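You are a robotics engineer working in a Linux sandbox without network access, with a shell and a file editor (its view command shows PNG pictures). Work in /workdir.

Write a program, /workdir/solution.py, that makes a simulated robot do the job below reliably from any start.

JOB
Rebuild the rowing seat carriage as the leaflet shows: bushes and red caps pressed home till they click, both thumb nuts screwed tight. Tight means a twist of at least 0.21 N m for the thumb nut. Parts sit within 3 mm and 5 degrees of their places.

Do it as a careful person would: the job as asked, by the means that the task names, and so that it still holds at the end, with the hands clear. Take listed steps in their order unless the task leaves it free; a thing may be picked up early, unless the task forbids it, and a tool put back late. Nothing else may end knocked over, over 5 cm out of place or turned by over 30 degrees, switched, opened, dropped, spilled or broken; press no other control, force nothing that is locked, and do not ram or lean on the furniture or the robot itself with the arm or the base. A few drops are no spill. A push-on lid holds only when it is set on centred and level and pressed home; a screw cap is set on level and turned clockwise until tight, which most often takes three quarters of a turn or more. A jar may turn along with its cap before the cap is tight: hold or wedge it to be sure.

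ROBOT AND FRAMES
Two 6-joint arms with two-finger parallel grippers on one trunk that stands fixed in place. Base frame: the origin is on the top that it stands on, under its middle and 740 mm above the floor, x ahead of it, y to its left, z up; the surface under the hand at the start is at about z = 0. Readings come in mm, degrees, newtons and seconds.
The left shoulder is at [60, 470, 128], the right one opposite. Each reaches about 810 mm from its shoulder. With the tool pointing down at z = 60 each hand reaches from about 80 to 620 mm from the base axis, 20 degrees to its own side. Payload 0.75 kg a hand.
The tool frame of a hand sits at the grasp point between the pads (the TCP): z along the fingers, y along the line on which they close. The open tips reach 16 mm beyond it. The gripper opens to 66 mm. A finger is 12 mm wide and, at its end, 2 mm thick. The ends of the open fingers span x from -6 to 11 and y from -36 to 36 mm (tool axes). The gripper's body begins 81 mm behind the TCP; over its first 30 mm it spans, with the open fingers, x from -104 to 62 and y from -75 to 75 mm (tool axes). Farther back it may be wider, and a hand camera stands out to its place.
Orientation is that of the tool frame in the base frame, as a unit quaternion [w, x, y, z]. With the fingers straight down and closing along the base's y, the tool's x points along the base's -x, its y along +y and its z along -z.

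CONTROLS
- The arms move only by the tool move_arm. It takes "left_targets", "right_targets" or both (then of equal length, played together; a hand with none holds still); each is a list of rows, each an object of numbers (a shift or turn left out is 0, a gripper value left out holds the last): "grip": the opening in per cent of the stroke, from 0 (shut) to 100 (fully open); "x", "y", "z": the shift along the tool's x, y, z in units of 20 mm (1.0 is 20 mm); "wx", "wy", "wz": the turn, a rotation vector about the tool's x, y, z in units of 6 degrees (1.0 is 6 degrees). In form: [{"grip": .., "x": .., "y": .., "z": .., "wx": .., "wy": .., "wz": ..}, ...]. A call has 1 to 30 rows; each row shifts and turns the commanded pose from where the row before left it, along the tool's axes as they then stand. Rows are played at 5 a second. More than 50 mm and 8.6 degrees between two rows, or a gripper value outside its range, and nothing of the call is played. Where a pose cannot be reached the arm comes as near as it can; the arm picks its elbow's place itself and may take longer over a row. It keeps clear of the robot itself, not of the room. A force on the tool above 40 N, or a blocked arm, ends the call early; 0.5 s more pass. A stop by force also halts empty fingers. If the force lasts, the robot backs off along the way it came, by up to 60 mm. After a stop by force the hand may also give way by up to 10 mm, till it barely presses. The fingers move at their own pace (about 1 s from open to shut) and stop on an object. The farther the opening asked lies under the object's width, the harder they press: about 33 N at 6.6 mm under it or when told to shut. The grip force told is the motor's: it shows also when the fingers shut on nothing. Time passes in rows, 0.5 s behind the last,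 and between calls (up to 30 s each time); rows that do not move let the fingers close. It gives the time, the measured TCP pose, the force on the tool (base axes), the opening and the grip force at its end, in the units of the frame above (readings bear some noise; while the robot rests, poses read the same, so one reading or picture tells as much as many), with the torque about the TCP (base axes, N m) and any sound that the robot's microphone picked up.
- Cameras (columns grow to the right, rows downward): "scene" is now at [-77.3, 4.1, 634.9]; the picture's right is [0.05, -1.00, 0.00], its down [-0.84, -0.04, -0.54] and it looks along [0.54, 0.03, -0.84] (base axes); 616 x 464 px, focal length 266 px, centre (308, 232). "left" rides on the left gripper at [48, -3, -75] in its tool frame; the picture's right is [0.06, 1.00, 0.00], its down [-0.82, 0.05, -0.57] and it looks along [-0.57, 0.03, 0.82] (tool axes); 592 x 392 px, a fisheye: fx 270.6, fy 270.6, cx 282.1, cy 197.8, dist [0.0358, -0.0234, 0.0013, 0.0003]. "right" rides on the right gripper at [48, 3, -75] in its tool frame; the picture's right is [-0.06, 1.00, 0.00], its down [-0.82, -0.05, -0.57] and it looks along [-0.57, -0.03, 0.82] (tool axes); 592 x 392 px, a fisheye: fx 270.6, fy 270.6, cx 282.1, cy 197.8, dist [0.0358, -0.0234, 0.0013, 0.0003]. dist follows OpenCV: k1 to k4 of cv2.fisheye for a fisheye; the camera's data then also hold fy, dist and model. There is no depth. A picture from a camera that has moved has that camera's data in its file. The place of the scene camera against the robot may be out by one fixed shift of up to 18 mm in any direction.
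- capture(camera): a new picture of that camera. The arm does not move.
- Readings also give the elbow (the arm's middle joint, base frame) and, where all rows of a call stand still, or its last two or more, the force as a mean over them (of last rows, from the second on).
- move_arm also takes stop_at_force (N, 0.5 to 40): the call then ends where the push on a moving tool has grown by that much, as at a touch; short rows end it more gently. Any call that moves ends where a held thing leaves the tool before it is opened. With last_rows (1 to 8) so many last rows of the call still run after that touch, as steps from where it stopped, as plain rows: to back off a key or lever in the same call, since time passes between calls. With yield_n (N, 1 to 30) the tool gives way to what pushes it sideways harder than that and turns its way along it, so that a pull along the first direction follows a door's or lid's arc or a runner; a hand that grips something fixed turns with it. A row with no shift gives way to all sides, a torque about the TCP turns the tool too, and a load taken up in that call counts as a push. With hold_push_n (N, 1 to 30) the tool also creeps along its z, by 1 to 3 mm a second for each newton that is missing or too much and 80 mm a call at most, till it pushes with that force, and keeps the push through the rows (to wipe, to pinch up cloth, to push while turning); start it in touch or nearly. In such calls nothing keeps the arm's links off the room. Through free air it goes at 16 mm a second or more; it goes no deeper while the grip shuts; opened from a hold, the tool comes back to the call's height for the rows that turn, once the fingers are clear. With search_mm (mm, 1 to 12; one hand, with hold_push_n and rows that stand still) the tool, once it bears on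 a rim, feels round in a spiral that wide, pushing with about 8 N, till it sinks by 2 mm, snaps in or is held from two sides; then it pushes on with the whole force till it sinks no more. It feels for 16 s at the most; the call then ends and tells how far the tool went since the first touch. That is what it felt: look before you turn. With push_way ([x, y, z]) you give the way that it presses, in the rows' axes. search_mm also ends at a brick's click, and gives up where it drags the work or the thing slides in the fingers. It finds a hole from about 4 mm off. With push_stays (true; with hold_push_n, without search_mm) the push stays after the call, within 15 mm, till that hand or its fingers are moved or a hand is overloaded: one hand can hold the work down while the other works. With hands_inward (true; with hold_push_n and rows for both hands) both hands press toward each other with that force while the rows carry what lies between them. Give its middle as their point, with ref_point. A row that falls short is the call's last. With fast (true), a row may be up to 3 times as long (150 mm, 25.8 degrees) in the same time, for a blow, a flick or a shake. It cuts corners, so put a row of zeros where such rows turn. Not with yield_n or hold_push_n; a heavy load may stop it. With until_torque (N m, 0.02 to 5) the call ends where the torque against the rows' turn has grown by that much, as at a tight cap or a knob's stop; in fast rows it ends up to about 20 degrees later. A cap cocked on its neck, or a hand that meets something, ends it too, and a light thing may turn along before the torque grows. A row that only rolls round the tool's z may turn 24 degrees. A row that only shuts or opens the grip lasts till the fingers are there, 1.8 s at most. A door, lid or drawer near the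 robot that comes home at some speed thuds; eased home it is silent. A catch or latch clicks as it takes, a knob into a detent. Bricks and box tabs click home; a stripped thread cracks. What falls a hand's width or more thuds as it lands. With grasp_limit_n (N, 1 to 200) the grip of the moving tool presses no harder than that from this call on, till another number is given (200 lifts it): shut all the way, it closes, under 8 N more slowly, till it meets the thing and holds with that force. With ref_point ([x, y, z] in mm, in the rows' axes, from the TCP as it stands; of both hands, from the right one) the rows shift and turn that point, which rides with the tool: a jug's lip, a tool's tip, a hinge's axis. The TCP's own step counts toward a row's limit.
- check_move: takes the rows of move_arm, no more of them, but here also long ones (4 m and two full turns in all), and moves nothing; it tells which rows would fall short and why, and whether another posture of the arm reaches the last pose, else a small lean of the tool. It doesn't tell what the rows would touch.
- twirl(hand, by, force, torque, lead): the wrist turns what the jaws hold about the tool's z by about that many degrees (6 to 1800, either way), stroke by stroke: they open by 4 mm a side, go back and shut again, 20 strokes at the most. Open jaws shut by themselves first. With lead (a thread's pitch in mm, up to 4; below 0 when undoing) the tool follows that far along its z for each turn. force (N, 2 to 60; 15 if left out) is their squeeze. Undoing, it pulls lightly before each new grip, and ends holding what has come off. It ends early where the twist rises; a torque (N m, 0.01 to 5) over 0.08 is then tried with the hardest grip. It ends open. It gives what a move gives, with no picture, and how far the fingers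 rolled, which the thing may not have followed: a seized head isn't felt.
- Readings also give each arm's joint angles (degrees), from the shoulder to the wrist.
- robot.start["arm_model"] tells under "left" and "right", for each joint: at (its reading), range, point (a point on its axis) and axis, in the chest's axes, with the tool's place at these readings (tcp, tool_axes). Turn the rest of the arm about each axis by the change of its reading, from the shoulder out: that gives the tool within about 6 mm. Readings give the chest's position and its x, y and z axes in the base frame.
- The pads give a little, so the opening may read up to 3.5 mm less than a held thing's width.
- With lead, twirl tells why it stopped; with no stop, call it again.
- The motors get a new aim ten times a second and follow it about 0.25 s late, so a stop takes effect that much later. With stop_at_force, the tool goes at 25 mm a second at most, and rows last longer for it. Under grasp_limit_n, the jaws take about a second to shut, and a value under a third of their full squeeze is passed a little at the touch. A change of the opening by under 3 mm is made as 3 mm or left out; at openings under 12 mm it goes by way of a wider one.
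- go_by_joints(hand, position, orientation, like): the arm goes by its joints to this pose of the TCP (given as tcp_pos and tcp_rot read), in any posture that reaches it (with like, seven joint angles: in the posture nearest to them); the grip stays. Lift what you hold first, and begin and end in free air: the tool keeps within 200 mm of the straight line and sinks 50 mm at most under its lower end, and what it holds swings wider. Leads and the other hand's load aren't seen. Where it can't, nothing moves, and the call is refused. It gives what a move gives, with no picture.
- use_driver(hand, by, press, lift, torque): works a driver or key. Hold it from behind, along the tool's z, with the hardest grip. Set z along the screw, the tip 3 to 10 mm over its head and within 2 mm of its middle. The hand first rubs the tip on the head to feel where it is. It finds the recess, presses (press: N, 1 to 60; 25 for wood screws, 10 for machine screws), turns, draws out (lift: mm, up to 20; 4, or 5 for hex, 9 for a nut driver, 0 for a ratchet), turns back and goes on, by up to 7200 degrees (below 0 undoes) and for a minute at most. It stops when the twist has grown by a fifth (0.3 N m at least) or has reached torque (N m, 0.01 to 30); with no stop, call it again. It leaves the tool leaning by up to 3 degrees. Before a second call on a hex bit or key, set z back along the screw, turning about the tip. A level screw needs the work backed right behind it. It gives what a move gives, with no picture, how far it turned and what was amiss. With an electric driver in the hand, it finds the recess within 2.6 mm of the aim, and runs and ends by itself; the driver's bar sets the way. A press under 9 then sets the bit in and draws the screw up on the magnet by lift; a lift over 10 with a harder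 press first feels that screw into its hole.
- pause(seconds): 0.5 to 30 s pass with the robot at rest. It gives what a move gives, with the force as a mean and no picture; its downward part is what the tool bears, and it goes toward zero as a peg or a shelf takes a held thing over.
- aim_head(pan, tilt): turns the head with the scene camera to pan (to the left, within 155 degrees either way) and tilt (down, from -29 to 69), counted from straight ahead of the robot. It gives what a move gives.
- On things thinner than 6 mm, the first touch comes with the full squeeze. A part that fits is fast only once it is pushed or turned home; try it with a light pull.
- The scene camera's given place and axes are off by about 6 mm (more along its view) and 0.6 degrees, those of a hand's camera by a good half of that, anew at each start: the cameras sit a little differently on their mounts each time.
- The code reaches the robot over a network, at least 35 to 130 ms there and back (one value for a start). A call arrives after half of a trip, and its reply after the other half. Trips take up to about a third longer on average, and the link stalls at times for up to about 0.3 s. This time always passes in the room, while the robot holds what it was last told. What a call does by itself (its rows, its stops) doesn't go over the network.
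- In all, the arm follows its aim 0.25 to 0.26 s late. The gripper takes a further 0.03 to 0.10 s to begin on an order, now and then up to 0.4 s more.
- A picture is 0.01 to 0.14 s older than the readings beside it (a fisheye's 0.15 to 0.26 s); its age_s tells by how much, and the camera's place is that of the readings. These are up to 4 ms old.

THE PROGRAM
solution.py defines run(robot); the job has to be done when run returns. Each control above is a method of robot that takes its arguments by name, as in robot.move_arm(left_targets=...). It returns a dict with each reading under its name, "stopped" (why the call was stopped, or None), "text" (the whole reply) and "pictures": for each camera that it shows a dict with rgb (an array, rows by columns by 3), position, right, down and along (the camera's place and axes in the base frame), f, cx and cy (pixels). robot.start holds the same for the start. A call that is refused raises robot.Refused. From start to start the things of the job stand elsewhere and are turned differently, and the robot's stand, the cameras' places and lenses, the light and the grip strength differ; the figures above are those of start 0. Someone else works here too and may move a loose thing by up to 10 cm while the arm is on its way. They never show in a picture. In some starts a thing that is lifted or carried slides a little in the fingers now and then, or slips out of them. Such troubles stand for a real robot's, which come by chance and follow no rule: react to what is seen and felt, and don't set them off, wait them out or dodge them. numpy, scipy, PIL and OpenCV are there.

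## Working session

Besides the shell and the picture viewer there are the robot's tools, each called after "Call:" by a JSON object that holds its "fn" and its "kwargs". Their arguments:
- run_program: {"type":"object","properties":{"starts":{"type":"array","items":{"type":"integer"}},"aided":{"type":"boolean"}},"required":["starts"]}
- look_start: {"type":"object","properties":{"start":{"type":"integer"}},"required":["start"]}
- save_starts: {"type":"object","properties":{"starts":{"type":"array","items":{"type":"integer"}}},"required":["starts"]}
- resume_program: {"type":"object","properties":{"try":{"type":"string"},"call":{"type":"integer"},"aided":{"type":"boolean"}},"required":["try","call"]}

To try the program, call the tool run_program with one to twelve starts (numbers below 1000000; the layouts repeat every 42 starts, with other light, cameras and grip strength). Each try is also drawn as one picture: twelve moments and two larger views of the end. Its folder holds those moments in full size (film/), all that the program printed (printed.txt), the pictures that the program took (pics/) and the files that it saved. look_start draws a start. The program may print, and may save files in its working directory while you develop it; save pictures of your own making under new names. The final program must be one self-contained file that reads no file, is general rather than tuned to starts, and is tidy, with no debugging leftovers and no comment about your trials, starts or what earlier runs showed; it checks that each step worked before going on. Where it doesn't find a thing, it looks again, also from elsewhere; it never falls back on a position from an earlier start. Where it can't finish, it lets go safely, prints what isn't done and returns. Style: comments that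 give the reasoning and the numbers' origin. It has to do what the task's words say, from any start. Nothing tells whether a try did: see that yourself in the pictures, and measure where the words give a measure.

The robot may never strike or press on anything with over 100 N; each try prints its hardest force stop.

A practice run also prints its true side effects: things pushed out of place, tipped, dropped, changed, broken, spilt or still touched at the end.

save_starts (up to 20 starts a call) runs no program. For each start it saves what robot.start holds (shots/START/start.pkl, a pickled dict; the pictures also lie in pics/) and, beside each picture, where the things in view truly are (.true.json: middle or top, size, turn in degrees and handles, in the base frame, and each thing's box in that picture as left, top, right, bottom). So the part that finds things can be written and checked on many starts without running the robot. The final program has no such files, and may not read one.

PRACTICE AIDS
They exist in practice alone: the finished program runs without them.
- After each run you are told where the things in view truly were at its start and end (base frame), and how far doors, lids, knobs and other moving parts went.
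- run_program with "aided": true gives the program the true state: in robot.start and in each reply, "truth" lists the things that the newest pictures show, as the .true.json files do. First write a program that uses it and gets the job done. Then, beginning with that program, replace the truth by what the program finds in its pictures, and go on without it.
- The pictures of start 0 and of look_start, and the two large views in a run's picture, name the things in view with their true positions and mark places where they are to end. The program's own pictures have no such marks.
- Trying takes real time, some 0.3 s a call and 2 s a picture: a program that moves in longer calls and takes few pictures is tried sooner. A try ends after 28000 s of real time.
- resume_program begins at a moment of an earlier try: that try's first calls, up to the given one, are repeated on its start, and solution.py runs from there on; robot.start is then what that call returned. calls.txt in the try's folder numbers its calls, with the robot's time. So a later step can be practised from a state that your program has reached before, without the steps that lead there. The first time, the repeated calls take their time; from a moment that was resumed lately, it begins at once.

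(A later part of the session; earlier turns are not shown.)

```bash
cd /workdir && wc -l src/* && cat src/10_base.py src/20_view.py
```

```text
   90 src/10_base.py
  219 src/20_view.py
  353 src/30_arm.py
   83 src/40_things.py
  175 src/45_parts.py
   53 src/47_plate.py
  177 src/50_room.py
  322 src/60_hand.py
  476 src/70_job.py
 1948 total
"""Rebuild the rowing seat carriage as its leaflet shows."""
import re
from collections import namedtuple
from copy import copy
from functools import cache, cached_property
from itertools import combinations, product, repeat

import cv2
import numpy as np
from scipy.spatial.transform import Rotation

X, Y, Z = np.eye(3)


# ------------------------------------------------------------------ geometry
# Lengths are in mm and angles in degrees. A pose is a 4 x 4 matrix; a step is
# six numbers, a shift and a rotation vector, both in the parent's axes.

def turn(vector):
    return cv2.Rodrigues(np.radians(vector, dtype=float))[0]


def turn_of(axes):
    return np.degrees(cv2.Rodrigues(np.ascontiguousarray(axes))[0].ravel())


def pose(position=(0, 0, 0), axes=np.eye(3)):
    result = np.eye(4)
    result[:3, :3], result[:3, 3] = axes, position
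    return result


def invert(place):
    return pose(-place[:3, 3] @ place[:3, :3], place[:3, :3].T)


def carry(place, points):
    return np.asarray(points, float) @ place[:3, :3].T + place[:3, 3]


def nudge(place, step):
    return pose(place[:3, 3] + step[:3], turn(step[3:]) @ place[:3, :3])


def shifted(place, shift):
    return pose(place[:3, 3] + shift, place[:3, :3])


def step_to(goal, place):
    return np.r_[goal[:3, 3] - place[:3, 3], turn_of(goal[:3, :3] @ place[:3, :3].T)]


def length(vector):
    return np.linalg.norm(vector, axis=-1)


def unit(vector):
    return vector / (length(vector)[..., None] + 1e-12)


def heading(vector):
    return np.degrees(np.arctan2(vector[1], vector[0]))


def wrap(angle):
    return (angle + 180) % 360 - 180


def off_upright(axis):
    return np.degrees(np.arccos(np.clip(axis[2], -1, 1)))


def ramp(value, zero, one):
    return np.clip((value - zero) / (one - zero), 0, 1)


def spokes(count):
    """Level unit vectors, evenly spread round the circle."""
    angle = np.arange(count) * 2 * np.pi / count
    return np.c_[np.cos(angle), np.sin(angle), 0 * angle]


def slopes(place_of, state):
    """How the pose place_of(state) changes with each entry of the state."""
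    here = place_of(state)
    return np.array([step_to(place_of(state + d), here) for d in 0.05 * np.eye(len(state))]).T / 0.05


class Trouble(Exception):
    """A step cannot be done as things stand."""


# ------------------------------------------------------------------ pictures

class View:
    """A picture, its lens, and the best known pose of the camera that took it."""

    def __init__(self, picture):
        self.rgb = picture["rgb"].astype(np.float32)
        axes = np.array([picture["right"], picture["down"], picture["along"]]).T
        self.pose = pose(picture["position"], Rotation.from_matrix(axes).as_matrix())
        self.focal = np.array([picture["f"], picture.get("fy", picture["f"])])
        self.centre = np.array([picture["cx"], picture["cy"]]) - 0.5
        self.dist = picture.get("dist")
        # Where the room is seen. A fisheye's picture ends 305 px from its middle.
        height, width = self.rgb.shape[:2]
        self.usable = np.ones((height, width), np.float32)
        if self.dist is not None:
            rows, columns = np.mgrid[:height, :width]
            self.usable[np.hypot(columns - self.centre[0], rows - self.centre[1]) > 290] = 0

    def pixels(self, points):
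        """Project points that are given in the camera's axes."""
        if self.dist is None:
            return points[..., :2] / np.maximum(points[..., 2:], 1) * self.focal + self.centre
        radius = length(points[..., :2]) + 1e-9
        angle = np.minimum(np.arctan2(radius, points[..., 2]), 1.6)
        return points[..., :2] * (angle * self._bend(angle) / radius)[..., None] * self.focal + self.centre

    def _bend(self, angle):
        square, (k1, k2, k3, k4) = angle * angle, self.dist
        return 1 + square * (k1 + square * (k2 + square * (k3 + square * k4)))

    def project(self, points):
        return self.pixels(carry(invert(self.pose), points))

    def rays(self, pixels):
        flat = (np.asarray(pixels, float) - self.centre) / self.focal
        radius = length(flat)[..., None] + 1e-9
        angle = np.arctan(radius) if self.dist is None else radius
        for _ in range(0 if self.dist is None else 6):
            angle = radius / self._bend(angle)
        return np.concatenate([flat * np.sin(angle) / radius, np.cos(angle)], -1) @ self.pose[:3, :3].T

    def on_level(self, pixels, height):
        """Where the pixels' rays meet a level plane; far away if they never do."""
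        rays, eye = self.rays(pixels), self.pose[:3, 3]
        return eye + rays * (max(eye[2] - height, 1) / np.maximum(-rays[..., 2:], 0.02))

    def cover(self, pixels, margin=3):
        """Mark the convex hull of these pixels as hidden."""
        hull = cv2.convexHull(np.clip(pixels, -3000, 3000).round().astype(np.int32))
        cv2.fillConvexPoly(self.usable, hull, 0)
        cv2.polylines(self.usable, [hull], True, 0, 2 * margin)

    def without(self, silhouettes):
        """A copy in which these hulls, too, are hidden."""
        view = copy(self)
        view.tones, view.table, view.usable = self.tones, self.table, self.usable.copy()
        for pixels in silhouettes:
            view.cover(pixels, 2)
        return view

    @cached_property
    def tones(self):
        """Redness, yellowness and lightness, as log ratios to the table nearby.

        The table is the light wood that fills most of each picture. Measuring
        against it takes out the camera's colour cast and the patches of sun.
        """
        red, green, blue = cv2.split(np.log(cv2.GaussianBlur(self.rgb, (0, 0), 0.6) + 8))
        tones = np.dstack([red - green, green - blue, (red + green + blue) / 3])
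        wood = (abs(tones[..., 0] - 0.12) < 0.17) & (abs(tones[..., 1] - 0.28) < 0.18) & (tones[..., 2] > 4.2)
        wood &= self.usable > 0
        usual = np.median(tones[wood], axis=0) if wood.sum() > 500 else np.array([0.12, 0.25, 5.0])
        table = (table_misfit(tones - usual) < 0.7) & (self.usable > 0)
        small = cv2.resize(np.dstack([(tones - usual) * table[..., None], table]).astype(np.float32),
                           None, fx=0.25, fy=0.25, interpolation=cv2.INTER_AREA)
        wide = cv2.GaussianBlur(small, (0, 0), 10)
        near = cv2.GaussianBlur(small, (0, 0), 2.5) + 0.1 * wide
        local = np.dstack([wide[..., :2] / (wide[..., 3:] + 0.02), near[..., 2] / (near[..., 3] + 0.002)])
        return (tones - usual - cv2.resize(local, tones.shape[1::-1])).astype(np.float32)

    @cached_property
    def table(self):
        """From 0 to 1, how much each pixel looks like the bare table."""
        return ramp(table_misfit(self.tones), 1.2, 0.8) * self.usable


def table_misfit(tones):
    """Under 1 for the table's tones. Sunlight warms the wood as it lightens it, and shade cools it."""
    red, yellow, light = np.moveaxis(tones, -1, 0)
    sun = np.clip(light, -0.4, 0.6)
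    red, yellow = (tone - np.clip(tone, np.minimum(0.1 * sun, 0), np.maximum(0.16 * sun, 0)) for tone in (red, yellow))
    return np.maximum.reduce([abs(red) / 0.08, abs(yellow) / 0.15, abs(red + yellow) / 0.16, abs(light) / 1.1])


def sample(image, pixels):
    """Bilinear samples of an image; zero outside it."""
    flat = pixels.reshape(-1, 2).astype(np.float32)
    block = np.resize(flat, (len(flat) // 512 + 1, 512, 2))
    values = cv2.remap(image, block, None, cv2.INTER_LINEAR)
    return values.reshape((-1,) + image.shape[2:])[:len(flat)].reshape(pixels.shape[:-1] + image.shape[2:])


# ------------------------------------------------------------------ fitting edges

Edges = namedtuple("Edges", "points along outward")
Fit = namedtuple("Fit", "state cov share count")


def straight(start, end, outward, spacing=4.0, trim=2.0):
    """Points on a straight edge, short of its corners."""
    start, end = np.array(start, float), np.array(end, float)
    span, along = length(end - start), unit(end - start)
    points = start + np.linspace(trim, span - trim, max(int(span / spacing), 3))[:, None] * along
    return Edges(points, np.tile(along, (len(points), 1)), np.tile(outward, (len(points), 1)).astype(float))


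def joined(edges):
    return Edges(*map(np.concatenate, zip(*edges)))


def outline(view, place, edges):
    """Pixels and outward normals of edges whose owner has this pose in the camera."""
    pixels, ahead, outside = (view.pixels(carry(place, edges.points + 0.2 * way))
                              for way in (0, edges.along, edges.outward))
    normals = unit((ahead - pixels)[:, ::-1] * [1, -1])
    return pixels, normals * np.where(((outside - pixels) * normals).sum(1) < 0, -1, 1)[:, None]


def any_change(colours):
    """Strength of a colour step of either sign, along profiles sampled every half pixel."""
    return length(colours[:, 3:] - colours[:, :-3]) / np.sqrt(3)


def to_lighter(colours):
    light = colours.mean(-1)
    return light[:, 3:] - light[:, :-3]


def to_wood(colours):
    """A step from grey metal to wood: red less blue, scaled so that the metal reads zero."""
    inside = colours[:, :3].mean(1) + 1
    warmth = colours[..., 0] - colours[..., 2] * np.median(inside[:, 0] / inside[:, 2])
    return warmth[:, 3:] - warmth[:, :-3]


def find_edges(view, pixels, normals, span, strength_of):
    """Offset of the clearest step within span pixels along each normal, if seen, and if clear."""
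    offsets = np.arange(-span - 1.25, span + 1.3, 0.5)
    probes = pixels[:, None] + offsets[:, None] * normals[:, None]
    seen = sample(view.usable, probes).min(1) > 0.9
    if not seen.any():
        return np.zeros(len(pixels)), seen, seen
    strength = np.zeros((len(pixels), len(offsets) - 3))
    strength[seen] = strength_of(sample(view.rgb, probes[seen]))
    middles = offsets[3:] - 0.75
    before, here, after = strength[:, :-2], strength[:, 1:-1], strength[:, 2:]
    peaks = np.where((here >= before) & (here >= after), here, 0)
    best = np.arange(len(pixels)), (peaks * np.exp(-0.5 * (middles[1:-1] / span) ** 2)).argmax(1)
    bend = np.minimum(before[best] - 2 * here[best] + after[best], -1e-6)
    # The grain of the pictures makes steps of up to about 5 grey levels.
    return (middles[best[1] + 1] + 0.25 * np.clip((before[best] - after[best]) / bend, -1, 1),
            seen, peaks[best] > 6)


def fit_edges(view, edges_of, place_of, mean, cov, spans, strength_of=any_change, state=None):
    """Kalman update of a state from the edges of a thing whose pose in the camera is place_of(state).

    The edges are sought within ever smaller spans. share is the part of the
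    count of points in view that end up within 0.8 px of a clear edge.
    """
    state = mean if state is None else state
    for span in spans:
        place = place_of(state)
        edges = edges_of(place)
        pixels, normals = outline(view, place, edges)
        offsets, seen, clear = find_edges(view, pixels, normals, span, strength_of)
        if clear.sum() < 6:
            return Fit(mean, cov, 0.0, int(seen.sum()))
        moves = np.array([((view.pixels(carry(nudge(place, d), edges.points)) - pixels) * normals).sum(1) / 0.05
                          for d in 0.05 * np.eye(6)] + [np.ones(len(pixels))]).T
        # The seventh unknown: blur and shading make a whole outline look up to 0.25 px larger or smaller.
        chain = np.vstack([slopes(place_of, state), 0 * state])
        spread, back = chain @ cov @ chain.T + np.diag([0] * 6 + [0.25 ** 2]), chain @ (mean - state)
        misses = offsets
        for _ in range(5):
            # Neighbouring points err alike, so all together count as 16 readings good to 0.25 px.
            weights = clear / (1 + (misses / (0.3 * span)) ** 2) ** 2 * min(16 / clear.sum(), 0.3) / 0.25 ** 2
            information = moves.T @ (moves * weights[:, None])
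            blend = np.linalg.inv(np.eye(7) + information @ spread)
            pull = blend @ moves.T @ (weights * (offsets - moves @ back))
            misses = offsets - moves @ (back + spread @ pull)
        gain = cov @ chain.T
        state = mean + gain @ pull
    cov = cov - gain @ blend @ information @ gain.T
    return Fit(state, (cov + cov.T) / 2, (clear & (abs(misses) < 0.8)).sum() / seen.sum(), int(seen.sum()))


def search_edges(view, edges, place_of, mean, cov, inside, reaches=(7, 5, 3, 2)):
    """A start for fit_edges: the likely state in which the image 'inside' falls most across the edges."""
    random = np.random.default_rng(0)
    place, chain = place_of(mean), slopes(place_of, mean)
    spread = chain @ cov @ chain.T + 1e-6 * np.eye(6)
    edges = Edges(*(part[::max(len(part) // 60, 1)] for part in edges))
    best, scatter = np.zeros(6), 1.5 * spread
    for reach in reaches:
        normals = outline(view, nudge(place, best), edges)[1]
        steps = np.vstack([best, random.multivariate_normal(best, scatter, 2500)])
        axes = Rotation.from_rotvec(steps[:, 3:], degrees=True).as_matrix() @ place[:3, :3]
        pixels = view.pixels(edges.points @ axes.transpose(0, 2, 1) + place[:3, 3] + steps[:, None, :3])
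        soft = cv2.GaussianBlur(inside, (0, 0), 0.35 * reach)
        inner, outer = pixels - reach * normals, pixels + reach * normals
        score = ((sample(soft, inner) - sample(soft, outer))
                 * sample(view.usable, inner) * sample(view.usable, outer)).mean(1)
        good = steps[np.argsort(-score)[:15]]
        best, scatter = good[0], (good - good[0]).T @ (good - good[0]) / len(good) + 0.002 * spread
    return mean + cov @ chain.T @ np.linalg.solve(spread, best)
```

```bash
cd /workdir && cat src/30_arm.py
```

```text
# ------------------------------------------------------------------ the gripper

STROKE = 66.0
TIP = 16.4      # the fingertips' reach beyond the TCP
PAD_X = 2.5     # the middle of a fingertip's width, along the tool's x

# Sections through a finger, measured in the hand cameras' pictures: z, the span in x,
# and how far its inner and outer face lie outside half the opening.
FINGER = np.array([[TIP, -2, 8, 0, 2.5], [-25, -17, 18, 4, 20], [-44, -25, 26, 6, 27],
                   [-58, -27, 25, 7, 28], [-81, -22, 22, 7, 28]])


def finger_corners(width, side):
    return np.array([[x, side * (width / 2 + y), z]
                     for z, *spans in FINGER for x in spans[:2] for y in spans[2:]])


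@cache
def gripper_points(width):
    """Points on the fingers and the gripper's body, dense enough that no pin fits between them."""
    points = []
    for z in np.arange(TIP, -81, -7.5):
        x0, x1, inner, outer = (np.interp(-z, -FINGER[:, 0], FINGER[:, column]) for column in range(1, 5))
        points += [[x, side * (width / 2 + y), z] for side in (-1, 1)
                   for x in np.linspace(x0, x1, int((x1 - x0) / 13) + 2)
                   for y in np.linspace(inner, outer, int((outer - inner) / 13) + 2)]
    # The rail, the two cameras and the wrist.
    for xs, ys, zs in (((-22, 0, 22), np.linspace(-75, 75, 7), (-81, -111)), ((38, 62), (-15, 15), (-68, -100)),
                       ((-104, -80, -55), (-35, 0, 35), (-92, -135)), ((-40, 40), (-40, 40), (-160, -220))):
        points += [[x, y, z] for x in xs for y in ys for z in zs]
    return np.array(points, float)


def leaning(yaw, tilt=0.0):
    """Tool axes for fingers that point down, tilted toward the heading yaw, and close across it."""
    return turn(Z * yaw) @ turn(Y * (180 - tilt))


def finger_edges(width):
    """The sharp edges of both fingers that stand out against the table in the hand's camera."""
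    edges = []
    for side in (-1, 1):
        near, far, root, back, knuckle = (
            [x, side * (width / 2 + y), z] for x, y, z in
            [(7.69, -0.1, 16.44), (-1.94, -0.14, 16.44), (-24.95, 6.27, -46.7),
             (7.69, 2.32, 16.44), (14.81, 17.33, -18.8)])
        edges += [straight(near, far, -side * Y, 1.8), straight(far, root, -side * Y),
                  straight(back, knuckle, X + side * Y, 2.8)]
    return joined(edges)


def nominal_mount(hand):
    """Pose of a hand's camera in the tool frame: the stated one, with its usual decimals."""
    side = 1 if hand == "right" else -1
    axes = np.array([[-0.0597 * side, 0.9982, -0.0002 * side], [-0.8168, -0.0489 * side, -0.5748],
                     [-0.5738, -0.0342 * side, 0.8183]]).T
    return pose([48, 2.9 * side, -74.7], Rotation.from_matrix(axes).as_matrix())


# ------------------------------------------------------------------ the arms

def read_pose(reading, hand):
    w, x, y, z = reading[hand + "_tcp_rot"]
    return pose(reading[hand + "_tcp_pos"], Rotation.from_quat([x, y, z, w]).as_matrix())


class Chain:
    """Kinematics of one arm, elbow up.

    Its angles: azimuth, the upper arm's lean from the vertical, elbow, forearm
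    roll, wrist pitch, tool roll.
    """

    NEAR = 90.0     # the wrist keeps this far from the shoulder's upright axis, where the azimuth would flip

    def __init__(self, start, hand):
        model = {key: np.array(value, float) for key, value in start["arm_model"][hand].items()}
        real = model["range"][:, 1] > model["range"][:, 0]
        points, axes = model["point"][real] + start["chest position"], model["axis"][real]
        tcp = model["tcp"] + start["chest position"]
        self.shoulder = points[1]
        self.upper, self.fore, self.hand = length(np.diff([*points[[1, 2, 4]], tcp], axis=0))
        angles = self.angles(pose(tcp, model["tool_axes"].T))
        across = turn(Z * angles[0]) @ Y
        own_axes = [Z, across, across, points[4] - points[2], across, tcp - points[4]]
        signs = np.sign((axes * own_axes).sum(1))
        ends = angles[:, None] + signs[:, None] * (model["range"][real] - model["at"][real, None])
        self.low, self.high = ends.min(1), ends.max(1)
        # Stay clear of the stretched elbow and the straight wrist, where small moves need large turns,
        # and leave the tool some roll for corrections.
        self.low[2], self.low[4] = 14, 12
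        self.low[5], self.high[5] = -166, 166

    def links(self, angles):
        """The elbow's and the wrist's place, and the tool's axes."""
        forearm = turn(Z * angles[0]) @ turn(Y * (angles[1] + angles[2]))
        elbow = self.shoulder + self.upper * (forearm @ turn(-Y * angles[2]))[:, 2]
        return (elbow, elbow + self.fore * forearm[:, 2],
                forearm @ turn(Z * angles[3]) @ turn(Y * angles[4]) @ turn(Z * angles[5]))

    def pose(self, angles):
        _, wrist, axes = self.links(angles)
        return pose(wrist + self.hand * axes[:, 2], axes)

    def angles(self, tool):
        """The angles for a pose; out of reach, the arm is stretched toward it."""
        wrist = tool[:3, 3] - self.hand * tool[:3, 2] - self.shoulder
        cosine = (wrist @ wrist - self.upper ** 2 - self.fore ** 2) / (2 * self.upper * self.fore)
        elbow = np.arccos(np.clip(cosine, -1, 1))
        lean = (np.arctan2(length(wrist[:2]), wrist[2])
                - np.arctan2(self.fore * np.sin(elbow), self.upper + self.fore * np.cos(elbow)))
        azimuth, lean, elbow = heading(wrist), np.degrees(lean), np.degrees(elbow)
        rest = (turn(Z * azimuth) @ turn(Y * (lean + elbow))).T @ tool[:3, :3]
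        return np.array([azimuth, lean, elbow, heading(rest[:2, 2]), off_upright(rest[:, 2]),
                         heading([-rest[2, 0], rest[2, 1]])])

    def drawn_in(self, tool):
        """The level shift along the arm that brings a pose within reach."""
        wrist = tool[:3, 3] - self.hand * tool[:3, 2] - self.shoulder
        reach = (self.upper + self.fore) * np.cos(np.radians(self.low[2] / 2 + 2))
        out = length(wrist[:2])
        return unit(wrist * [1, 1, 0]) * (np.clip(out, self.NEAR + 15, np.sqrt(max(reach ** 2 - wrist[2] ** 2, 4e4))) - out)

    def slack(self, angles):
        """The least distance of any joint from the end of its range, with 4 mm of the wrist's way as a degree."""
        out = np.sin(np.radians(np.cumsum(angles[1:3]))) @ [self.upper, self.fore]
        return min(*(angles - self.low), *(self.high - angles), (out - self.NEAR) / 4)

    def levers(self, angles):
        """The tool's level distance from the shoulder and the elbow, in 500 and 300 mm."""
        upper, fore, hand = np.sin(np.radians(np.cumsum(angles[[1, 2, 4]]))) * [self.upper, self.fore, self.hand]
        return np.array([(upper + fore + hand) / 500, (fore + hand) / 300])


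class Belief:
    """One Gaussian belief about the frame's place and about the errors of arms and cameras."""

    # The spread of each quantity before anything is seen, from the robot's description.
    SHARED = {"frame": [30, 30, 8], "scene": [9, 9, 11, 0.6, 0.6, 0.6]}
    PER_ARM = {"joints": [1.5, 2, 2, 2.5, 2.5, 2.5], "base": [3, 3, 3, 0.2, 0.2, 0], "sag": [0.5, 0.5],
               "play": [0.1] * 6, "mount": [2.7, 2.1, 3.5, 0.3, 0.3, 0.3], "drift": [0.6] * 3 + [0.2] * 3}

    def __init__(self):
        spreads = dict(self.SHARED)
        spreads.update({(hand, name): spread for hand in ("left", "right") for name, spread in self.PER_ARM.items()})
        ends = np.cumsum([len(spread) for spread in spreads.values()])
        self.at = {key: slice(end - len(spread), end) for (key, spread), end in zip(spreads.items(), ends)}
        self.spread = np.concatenate(list(spreads.values())).astype(float)
        self.mean, self.cov = np.zeros(ends[-1]), np.diag(self.spread ** 2)

    def forget(self, key, kept):
        """Let a quantity fade back toward its prior."""
        at = self.at[key]
        self.mean[at] *= kept
        self.cov[at] *= kept
        self.cov[:, at] *= kept
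        self.cov[at, at] += np.diag((1 - kept ** 2) * self.spread[at] ** 2)

    def loosen(self, key, spread):
        self.cov[self.at[key], self.at[key]] += np.diag(np.square(spread))

    def frame(self, state=None):
        x, y, yaw = (self.mean if state is None else state)[self.at["frame"]]
        return pose([x, y, 0], turn(Z * yaw))


class Arm:
    """One arm: where its tool truly is, and how to bring it somewhere despite sag and friction."""

    # A joint comes to rest short of its command by about this much friction, and gravity
    # adds this much at the shoulder and the elbow for each unit of Chain.levers.
    FRICTION = np.array([0.26, 0.5, 0.38, 0.15, 0.08, 0.25])
    SAG = np.array([1.1, 0.48])

    def __init__(self, robot, hand, belief):
        self.robot, self.hand, self.belief = robot, hand, belief
        self.chain, self.mount0 = Chain(robot.start, hand), nominal_mount(hand)
        self.stated_mount = invert(read_pose(robot.start, hand)) @ View(robot.start["pictures"][hand]).pose
        self.reading = robot.start
        self.clicked = False                    # whether a click was heard since this was last cleared
        self.angles = self.chain.angles(read_pose(robot.start, hand))
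        self.command = read_pose(robot.start, hand)     # the commanded pose, which rows are relative to,
        self.sure = False                               # and whether it is known exactly
        self.way = np.zeros(6)                  # the way in which each joint moved last
        # Each joint's lag as (offset, friction), refined from where its moves end.
        self.lag = np.c_[np.zeros(6), self.FRICTION]
        self.lag_cov = np.array([np.diag([0.15 ** 2, (0.3 * band) ** 2]) for band in self.FRICTION])
        self.bias = np.zeros(6)                 # what is left of the lag in the present posture

    @property
    def width(self):
        return self.reading[self.hand + "_width"]

    def tool(self, angles=None, state=None):
        """The tool's true pose when the joints read these angles."""
        angles = self.angles if angles is None else angles
        state = self.belief.mean if state is None else state
        joints, base, sag, play, drift = (state[self.belief.at[self.hand, name]]
                                          for name in ("joints", "base", "sag", "play", "drift"))
        true = angles + joints + play * self.way
        true[1:3] += sag * self.chain.levers(angles)
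        foot = pose(self.chain.shoulder)
        return nudge(nudge(foot, base) @ invert(foot) @ self.chain.pose(true), drift)

    def mount(self, state=None):
        return nudge(self.mount0, (self.belief.mean if state is None else state)[self.belief.at[self.hand, "mount"]])

    def camera(self, state=None):
        return self.tool(state=state) @ self.mount(state)

    def solve(self, goal, rounds=4):
        """The joint readings at which the tool truly has this pose."""
        angles = self.chain.angles(goal)
        for _ in range(rounds):
            angles = self.chain.angles(goal @ invert(self.tool(angles)) @ self.chain.pose(angles))
        return angles

    def note(self, reading):
        angles = self.chain.angles(read_pose(reading, self.hand))
        change = angles - self.angles
        # What the model leaves unexplained changes over some 20 degrees of the large joints.
        self.belief.forget((self.hand, "drift"), 0.97 * np.exp(-length(change / [20, 20, 20, 40, 40, 90])))
        self.reading, self.angles = reading, angles
        self.clicked |= bool(re.search(r"heard:.*(snap|click)", reading["text"]))

    def trailing(self, angles):
        """How far the joints come to rest beyond their commands."""
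        lag = self.bias + self.lag[:, 0] - self.way * self.lag[:, 1]
        lag[1:3] += self.SAG * self.chain.levers(angles)
        return lag

    def jump(self, angles):
        """Go by the joints, which also makes the commanded pose known."""
        self.way = np.where(abs(angles - self.angles) > 0.7, np.sign(angles - self.angles), 0)
        self.bias[:] = 0
        goal = self.chain.pose(angles - self.trailing(angles))
        x, y, z, w = Rotation.from_matrix(goal[:3, :3]).as_quat()
        try:
            self.note(self.robot.go_by_joints(hand=self.hand, position=goal[:3, 3].tolist(), orientation=[w, x, y, z],
                                              like=list(self.reading[self.hand + "_joint angles"])))
            self.command, self.sure = goal, not self.reading["stopped"]
        except self.robot.Refused:
            say("   jump refused", angles)  #DEV
            self.sure = False

    def lose_command(self):
        """After a stop or a push of its own, the robot takes the measured pose for its command."""
        self.command, self.sure = read_pose(self.reading, self.hand), False

    def rows_to(self, goal):
        """Rows that take the command to this pose; a row may hold 50 mm and 8.6 degrees."""
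        step = step_to(goal, self.command)
        count = int(max(length(step[:3]) / 49, length(step[3:]) / 8.4)) + 1
        rows = []
        for _ in range(count):
            own = (step.reshape(2, 3) / count) @ self.command[:3, :3] / [[20], [6]]
            rows.append(dict(zip(("x", "y", "z", "wx", "wy", "wz"), own.ravel().tolist())))
            self.command = nudge(self.command, step / count)
        return rows

    def play(self, rows, **options):
        """Send rows, 30 at a time; True if all were played."""
        for first in range(0, len(rows), 30):
            self.note(self.robot.move_arm(**{self.hand + "_targets": rows[first:first + 30]}, **options))
            if self.reading["stopped"] or "hold_push_n" in options:
                self.lose_command()
            if self.reading["stopped"]:
                return False
        return True

    def follow(self, path, opening=None, free=True, **options):
        """Move the joints through these readings, one a row, and let them settle."""
        rows, line, at, run = [], [self.command], self.angles, np.zeros(6)
        aim = self.chain.angles(self.command)
        for angles in path:
            moves = abs(angles - at) > 0.04
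            way = np.where(moves, np.sign(angles - at), self.way)
            run = np.where(way == self.way, run, 0) + abs(angles - at) * moves
            self.way, at = way, np.where(moves, angles, at)
            aim = np.where(moves, at - self.trailing(at), aim)
            rows += self.rows_to(self.chain.pose(aim))
            line += [nudge(line[-1], t * step_to(self.command, line[-1])) for t in np.linspace(0.2, 1, 5)]
        rows.append({})
        if opening is not None:
            rows[0]["grip"] = float(np.clip(100 * opening / STROKE, 0, 100))
        played = self.play(rows, **options)
        if not played and "row's line" in self.reading["stopped"]:
            # After a touch the command goes back along its line until the tool barely presses.
            barely = self.chain.pose(self.angles - self.trailing(self.angles))
            self.command = min(line, key=lambda command: length(command[:3, 3] - barely[:3, 3]))
        if played and free and length(step_to(self.chain.pose(at), self.chain.pose(self.angles)) * [1, 1, 1, 4, 4, 4]) > 25:
            say("   fell short", self.angles - at, at, self.reading["text"][-300:])  #DEV
            self.lose_command()
        if played and free and self.sure:
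            for joint in np.flatnonzero((run > 2) & (at[2] > 35)):
                effect = np.array([1, -self.way[joint]])
                gain = self.lag_cov[joint] @ effect
                gain /= effect @ gain + (0.05 + 0.25 * self.FRICTION[joint]) ** 2
                self.lag[joint] += gain * np.clip(self.angles[joint] - at[joint], -0.5, 0.5)
                self.lag_cov[joint] += 0.02 ** 2 * np.diag([1, 0.2]) - np.outer(gain, effect @ self.lag_cov[joint])
        return played

    def swing(self, stations, **options):
        """Move through joint readings, evenly in between, with a soft start and stop."""
        stations = np.array([self.angles, *stations])
        self.bias[:] = 0
        cost = [0.0]
        for a, b in zip(stations, stations[1:]):
            shift = length(np.diff([self.chain.pose(a + t * (b - a))[:3, 3] for t in (0, 0.5, 1)], axis=0)).sum()
            spin = length(step_to(self.chain.pose(b), self.chain.pose(a))[3:])
            cost.append(cost[-1] + max(shift / 40, spin / 7.5, abs(b - a).max() / 7.5, 1e-3))
        times = np.linspace(0, 1, int(cost[-1]) + 4)[1:]
        done = np.cumsum(np.minimum(np.minimum(np.arange(len(times)), np.arange(len(times))[::-1]) + 0.5, 2))
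        path = np.array([np.interp(done / done[-1] * cost[-1], cost, joint) for joint in stations.T]).T
        return self.follow(path, **options)

    def slide(self, goal, pace=15.0, **options):
        """Move the tool straight to a true pose, at most pace mm a row."""
        here = self.tool()
        step = step_to(goal, here)
        count = int(max(length(step[:3]) / pace, length(step[3:]) / 5)) + 2
        done = np.cumsum(np.r_[np.ones(count - 1), 0.4])
        return self.follow([self.solve(nudge(here, step * t)) for t in done / done[-1]], **options)

    def picture(self):
        """A view from this hand's camera, with the fingers marked as hiding the room."""
        view = View(self.robot.capture(camera=self.hand)["pictures"][self.hand])
        # The arm creeps on a little after a move; the picture tells the readings that go with it.
        self.angles = self.chain.angles(view.pose @ invert(self.stated_mount))
        view.pose = self.camera()
        for side in (-1, 1):
            corners = finger_corners(self.width, side)[:-4]
            between = (corners[:, None] + corners[None]) / 2
            pixels = view.pixels(carry(invert(self.mount()), between.reshape(-1, 3)))
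            # The fingers' roots and the gripper's body fill the picture's lower corners.
            view.cover(np.vstack([pixels, view.centre + [side * 300, 200], [pixels[pixels[:, 1].argmax(), 0], 400]]))
        return view

    def find_fingers(self, picture):
        """Learn how the camera sits on the hand from the fingers in its picture."""
        view, edges, belief = View(picture), finger_edges(self.width), self.belief

        def place_of(state):
            return invert(self.mount(state))

        dark = -np.log(view.rgb.mean(-1) + 25)
        start = search_edges(view, edges, place_of, belief.mean, belief.cov, dark, (5, 4, 3, 2))
        fit = fit_edges(view, lambda _: edges, place_of, belief.mean, belief.cov, (4, 3, 2, 1.5), to_lighter, start)
        if fit.share > 0.6:
            belief.mean, belief.cov = fit.state, fit.cov
        return fit.share > 0.6
```

```bash
cd /workdir && cat src/60_hand.py
```

```text
# ------------------------------------------------------------------ handling

class Hand(Arm):
    """An arm that keeps clear of the room while it looks, takes and puts down."""

    MARGIN = 18.0       # kept from everything on the way; fast moves stray by about 10 mm
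    TOUCH = 8.0         # the force that tells a touch from the joints' friction
    TILTS = -40, 48     # with the fingertips on the table, a greater tilt brings a camera down on it

    def __init__(self, robot, hand, room):
        super().__init__(robot, hand, room.belief)
        self.room = room
        self.load = None        # the Part in the fingers, in the tool's axes
        # High over its own side of the table, out of the way of the scene camera and the other arm.
        self.home = self.chain.angles(pose(self.chain.shoulder * [1, 1, 0] + [170, 0, 330], leaning(0)))

    @property
    def carried(self):
        """The held part, in the base's axes."""
        return Part(self.load.kind, self.tool() @ self.load.place)

    def shape(self, opening):
        points = gripper_points(round(opening))
        return points if self.load is None else np.vstack([points, carry(self.load.place, self.load.kind.hull)])

    def gap(self, angles, points, floor=0.0):
        """How near these tool points, or the forearm's underside, come to anything."""
        elbow, wrist, _ = self.chain.links(angles)
        points = np.vstack([carry(self.tool(angles), points), np.linspace(wrist, elbow, 10) - 35 * Z])
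        return min(self.room.clearance(points).min(), points[:, 2].min() - floor)

    def nearest(self, tool, like=0.0):
        """The joint readings for a true pose, or for the nearest one within reach, without a full turn from 'like'."""
        read = tool @ invert(self.tool(self.chain.angles(tool))) @ self.chain.pose(self.chain.angles(tool))
        angles = self.solve(shifted(tool, self.chain.drawn_in(read)))
        return np.clip(like + wrap(angles - like), self.chain.low, self.chain.high)

    def route(self, goal, points):
        """Stations on the way to these joint readings: up, across as low as is safe, and down."""
        far = max(length(self.tool(goal)[:3, 3] - self.tool()[:3, 3]) / 22, abs(goal - self.angles).max() / 9)
        times = np.linspace(0, 1, int(far) + 3)
        direct = self.angles + times[:, None] * (goal - self.angles)
        # On a long way the empty hand passes over the tallest part, since any of them may have been moved.
        floor = SEAT_ROLLER.height if self.load is None and len(times) > 6 else 0

        def station(index, lift, pull):
            tool, t = self.tool(direct[index]), times[index]
            inward = unit((self.chain.shoulder - tool[:3, 3]) * [1, 1, 0])
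            return self.nearest(shifted(tool, lift * Z + pull * min(4 * t, 4 - 4 * t, 1) * inward), direct[index])

        for pull in (0, 70, 140, 210):
            lifts = [next((lift for lift in range(0, 300, 15)
                           if self.gap(station(index, lift, pull), points, floor) >= self.MARGIN), None)
                     for index in range(1, len(times) - 1)]
            if None not in lifts:
                break
        else:
            raise Trouble("no free way for the arm")
        # Each height is reached a station early and left a station late, and the way never dips in between.
        lifts = np.array([0, 0, *lifts, 0, 0])
        lifts = np.maximum.reduce([lifts[:-2], lifts[1:-1], lifts[2:]])
        lifts = np.minimum(np.maximum.accumulate(lifts), np.maximum.accumulate(lifts[::-1])[::-1])
        way = [(0, lifts[0] / 2), *enumerate(lifts), (-1, lifts[-1] / 2)]
        return [station(index, lift, pull) for index, lift in way] + [goal]

    def travel(self, goal, opening=None):
        """Go to these joint readings through free air."""
        opening = opening if self.load is None else None
        if abs(goal - self.angles).max() < 1 and abs((opening or self.width) - self.width) < 3:
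            return
        points = self.shape(max(opening or 0, self.width))
        if not self.sure and self.gap(self.angles, points) > 8:
            self.jump(self.angles)
        if not self.swing(self.route(goal, points), opening=opening):
            raise Trouble(self.reading["stopped"])

    def rest(self):
        self.travel(self.home)

    def settle(self, goal, tolerance=1.0):
        """Go straight to a near pose, and again while the joints stick short of it."""
        if not self.sure:
            self.jump(self.angles)
        for _ in range(4):
            if not self.slide(goal, pace=8):
                raise Trouble(self.reading["stopped"])
            miss = step_to(goal, self.tool())
            say("   settle", miss)  #DEV
            if length(miss[:2]) < tolerance and abs(miss[2]) < 4:
                return
            self.bias += np.clip(0.6 * (self.angles - self.solve(goal)), -1, 1)
            tolerance += 0.25
        if length(miss[:3]) > 8:
            raise Trouble("the arm does not get where it should")

    def reach(self, goal, enough, force=TOUCH):
        """Go straight toward a pose until something is touched. Gives the way left to go along the tool.

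        The joints' friction can feign a touch, so one that leaves more than 'enough' is tried again.
        """
        left = np.inf
        for _ in range(5):
            played = self.slide(goal, pace=5, free=False, stop_at_force=force)
            left, before = (goal[:3, 3] - self.tool()[:3, 3]) @ goal[:3, 2], left
            say("   reach", step_to(goal, self.tool()), self.reading[self.hand + "_force"], (self.reading["stopped"] or "")[11:60], *[l for l in self.reading["text"].splitlines() if "heard" in l])  #DEV
            self.check_load()
            if played or self.clicked or left < enough or left > before - 1:
                break
        return left

    def withdraw(self, distance):
        """Back off along the fingers, or straight up with a load."""
        tool = self.tool()
        goal = self.nearest(shifted(tool, distance * (-tool[:3, 2] if self.load is None else Z)), self.angles)
        if not self.slide(self.tool(goal)):
            raise Trouble(self.reading["stopped"])

    def awkwardness(self, tool, points, skip=None, back=(0, 15, 40)):
        """A cost for working at this pose, from the joints' limits and the room left round the gripper."""
        line = [shifted(tool, -distance * tool[:3, 2]) for distance in back]
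        angles = [self.solve(line[0], 1), self.solve(line[-1], 1)]
        slack = min(map(self.chain.slack, angles))
        if slack < 1 or abs(angles[0][5] - angles[1][5]) > 90:
            return np.inf
        gap = self.room.clearance(np.array([carry(place, points) for place in line]), skip).min()
        roll = abs(angles[0][5]) / 300 + abs(angles[0][5] - self.angles[5]) / 500
        return 2 * ramp(slack, 14, 0) ** 2 + roll + (max(12 - gap, 0) / 5) ** 2

    # -------------------------------------------------------------- looking

    def look(self):
        """A picture in which the held part, too, is marked as hiding the room."""
        view = self.picture()
        if self.load is not None:
            self.see_load(view)
            view.cover(view.pixels(carry(invert(self.mount()) @ self.load.place, self.load.kind.hull)))
        return view

    def look_from(self, tool, opening=STROKE):
        """Take a picture from this tool pose, or from as far back along the fingers as is safe."""
        points = self.shape(opening)
        for back in range(0, 250, 15):
            angles = self.nearest(shifted(tool, -back * tool[:3, 2]))
            if self.gap(angles, points) >= self.MARGIN:
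                self.travel(angles, opening)
                return self.look()
        raise Trouble("no room to look from")

    def look_down(self, point, height, aside=0.0):
        """A picture of a point's surroundings from above. The camera sees best a little ahead of the fingers."""
        axes = leaning(heading(point - self.chain.shoulder) + aside)
        return self.look_from(pose(point + axes @ [0.2 * height, 0, -height], axes))

    def see_load(self, view):
        """Learn how the part sits in the fingers; it can slide along them and turn about their closing line."""
        self.check_load()
        load = self.load
        # The plate's weight also twists it in the pads.
        spread = [2.5, 0.4, 2.5, 4 if load.kind is PLATE else 0.6, 4, 8 if load.kind.flutes else 0.6]
        place, share = fit_part(view, self.mount(), load, spread, [PAD_X, 0, TIP - 5])
        if share < 0.6:
            wider = fit_part(view, self.mount(), load, spread * np.array([2, 1, 2, 2, 4, 1]), [PAD_X, 0, TIP - 5], (20, 12, 5, 3, 2))
            place, share = wider if wider[1] > share + 0.1 else (place, share)
        say("   load", load.kind.name, share, place[:3, 3], place[:3, 2] * 57.3, self.width)  #DEV
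        if share > 0.45:
            load.place = place
        elif load.kind is PLATE:
            raise Trouble("the side plate is not seen in the fingers")

    def see_frame(self, view):
        """Refine the belief from the outline of the frame, or of the side plate on it. True if it was seen."""
        belief, lid = self.belief, self.room.lid
        view = view.without(self.room.silhouettes(view, self.room.on_frame()))
        edges_of, strength = (PLATE.edges, any_change) if lid else (lambda _: DECK_EDGES, to_wood)

        def place_of(state):
            return invert(self.camera(state)) @ belief.frame(state) @ (lid.place if lid else pose())

        start = search_edges(view, edges_of(place_of(belief.mean)), place_of, belief.mean, belief.cov, greyness(view))
        fit = max((fit_edges(view, edges_of, place_of, belief.mean, belief.cov, (4, 2.5, 1.5), strength, state)
                   for state in (start, belief.mean)), key=lambda fit: fit.share)
        before = invert(belief.frame()) @ self.tool()  #DEV
        keep("frame", view, eye=view.pose, result=invert(place_of(fit.state)), share=fit.share)  #DEV
        if fit.share > 0.55:
            belief.mean, belief.cov = fit.state, fit.cov
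        say("   frame", self.hand, fit.share, fit.count, step_to(invert(belief.frame()) @ self.tool(), before))  #DEV
        return fit.share > 0.55

    def get_bearings(self):
        """Look at the frame from several postures, which shows the errors of the joints."""
        seen = 0
        for yaw, tilt in ((0, 0), (-45, 10), (45, 25)):
            middle = carry(self.belief.frame(), DECK * Z)
            for more in range(0, 45, 5):
                axes = leaning(heading(middle - self.chain.shoulder) + yaw, tilt + more)
                tool = pose(middle - (150 + more) * axes[:, 2], axes)
                if self.chain.slack(self.solve(tool)) > 3:
                    break
            self.belief.loosen("frame", [0.2, 0.2, 0.1])
            seen += self.see_frame(self.look_from(tool))
        if seen < 2:
            raise Trouble(f"the {self.hand} hand's camera does not find the frame")

    # -------------------------------------------------------------- taking and putting down

    @staticmethod
    def grasp(part, yaw, tilt):
        """The tool pose that takes a round part across its axis, or the side plate by the middle of its flange."""
        kind = part.kind
        if kind is PLATE:
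            axes = leaning(yaw, tilt)
            flange = [kind.half[0] - kind.thickness / 2, 0, kind.thickness + 7.5]
            return part.place @ pose(flange - axes @ [PAD_X, 0, TIP - 5], axes)
        hold = kind.holds[0 if part.lies or part.axis[2] > 0 else -1]
        depth = min((kind.height - hold) / 2, 5)
        # A part that lies is taken by its middle, unless one end is the wider.
        off_middle = (hold + depth - kind.height / 2) * (part.axis * (kind.side < 90) if part.lies else Z)
        if kind.flutes and not part.lies:
            yaw -= (yaw - heading(part.place[:3, 0]) + 22.5) % 45 - 22.5
        axes = leaning(yaw, tilt)
        # A nut is taken on the wrist's axis, about which it will be turned.
        tool = pose(part.middle + off_middle - axes @ [0 if kind.flutes else PAD_X, 0, TIP - depth], axes)
        lowest = carry(tool, finger_corners(0, 1)[:4])[:, 2].min()
        return shifted(tool, max(part.middle[2] - kind.rise(part.axis) + 1.5 - lowest, 0) * Z)

    @staticmethod
    def above(part, tool, gap):
        """The tool drawn back along the fingers until their tips are this far above the part's top."""
        top = carry(part.place, part.kind.hull)[:, 2].max()
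        return shifted(tool, (top + gap - carry(tool, TIP * Z)[2]) / tool[2, 2] * tool[:3, 2])

    @staticmethod
    def skew(kind, axis):
        """The tool's tilt at which a part stands upright that has this axis in the tool's axes."""
        tilt = heading([-axis[2], -axis[0]])
        return wrap(2 * tilt) / 2 if kind.reversible else tilt

    def grasp_cost(self, part, yaw, tilt):
        """A part taken askew has to be stood up and taken again; one taken upside down, to be laid down before that."""
        if part.kind is PLATE:
            return abs(tilt) / 8
        skew = self.skew(part.kind, part.axis @ leaning(yaw, tilt))
        # A part that falls up to 7 degrees short of upright rights itself when it is let go.
        beyond = max(self.TILTS[0] - skew, skew - self.TILTS[1]) - 7
        if beyond < 0:
            return 3 * (abs(skew) > 6) + abs(skew) / 20 + (part.lies and tilt > 24)
        return 16 + tilt / 50 if beyond < 90 else np.inf

    def best_grasp(self, part, limit=np.inf):
        """Cost, yaw and tilt of the least awkward grasp, if it costs less than the limit."""
        if part.kind is PLATE:
            yaws = [90, -90]
        elif part.lies:
            yaws = heading(part.axis) + np.array([0, 180])
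        else:
            yaws = heading(part.middle - self.chain.shoulder) + np.arange(-165, 166, 15)
        points, best = gripper_points(round(part.kind.opening)), (limit, None, None)
        for cost, *grasp in sorted((self.grasp_cost(part, yaw, tilt), yaw, tilt)
                                   for yaw in yaws for tilt in (0, 12, -12, 24, -24, 36, *self.TILTS)):
            if cost >= best[0]:
                break
            cost += self.awkwardness(self.grasp(part, *grasp), points, part)
            if cost < best[0]:
                best = cost, *grasp
        return best

    def grip(self, opening):
        self.play([{"grip": float(np.clip(100 * opening / STROKE, 0, 100))}])

    def holds(self, kind):
        """Whether the opening suits this kind of part; the pads give by up to 3.5 mm."""
        return kind.widths[0] - 5 < self.width < kind.widths[1] + 2 and "left the tool" not in (self.reading["stopped"] or "")

    def check_load(self):
        if self.load is not None and not self.holds(self.load.kind):
            raise Trouble(f"the {self.load.kind.name} has slipped from the fingers")

    def take(self, part, tool):
        """Close the fingers on a part from a pose close above it."""
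        self.settle(self.above(part, tool, 7), 2)
        if self.reach(tool, 3) > 4:
            raise Trouble(f"the fingers met something above the {part.kind.name}")
        self.grip(0)
        say("   grip", self.width, self.reading[self.hand + "_grip_force"], self.reading[self.hand + "_force"])  #DEV
        if not self.holds(part.kind):
            self.grip(part.kind.opening)
            raise Trouble(f"the fingers missed the {part.kind.name}")
        # Closing centres the part between the pads.
        into_tool = invert(self.tool())
        self.load = Part(part.kind, shifted(into_tool @ part.place, -(into_tool @ tool)[1, 3] * Y))

    def let_go(self):
        """Open the fingers and draw them back over the part's top."""
        part, self.load = self.carried, None
        self.grip(self.width + 11)
        self.withdraw(length(self.above(part, self.tool(), 22)[:3, 3] - self.tool()[:3, 3]))

    def setting_down(self, foot, yaw):
        """The tool pose, with this heading, in which the held part stands on a point or, if it cannot, lies there."""
        load = self.load
        tilt = self.skew(load.kind, load.axis)
        if not self.TILTS[0] - 15 < tilt < self.TILTS[1] + 15:
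            tilt -= 90 * np.sign(tilt)
        axes = leaning(yaw, np.clip(tilt, *self.TILTS))
        return pose(foot + load.kind.rise(axes @ load.axis) * Z - axes @ load.middle, axes)

    def as_left(self, tool):
        """The held part as it will rest when it is let go at this tool pose."""
        part = Part(self.load.kind, tool @ self.load.place, score=2.0)
        axes = turn(Z * heading(part.axis)) @ turn(Y * part.kind.side * part.lies)
        middle = part.middle * [1, 1, 0] + part.kind.rise(axes[:, 2]) * Z
        part.place = pose(middle - axes[:, 2] * part.kind.height / 2, axes)
        return part

    def put_down(self, foot, yaw):
        self.travel(self.solve(self.setting_down(foot + 25 * Z, yaw)))
        self.look()
        self.reach(self.setting_down(foot - 8 * Z, yaw), 10, force=5)
        self.room.loose.append(self.as_left(self.tool()))
        self.let_go()
```

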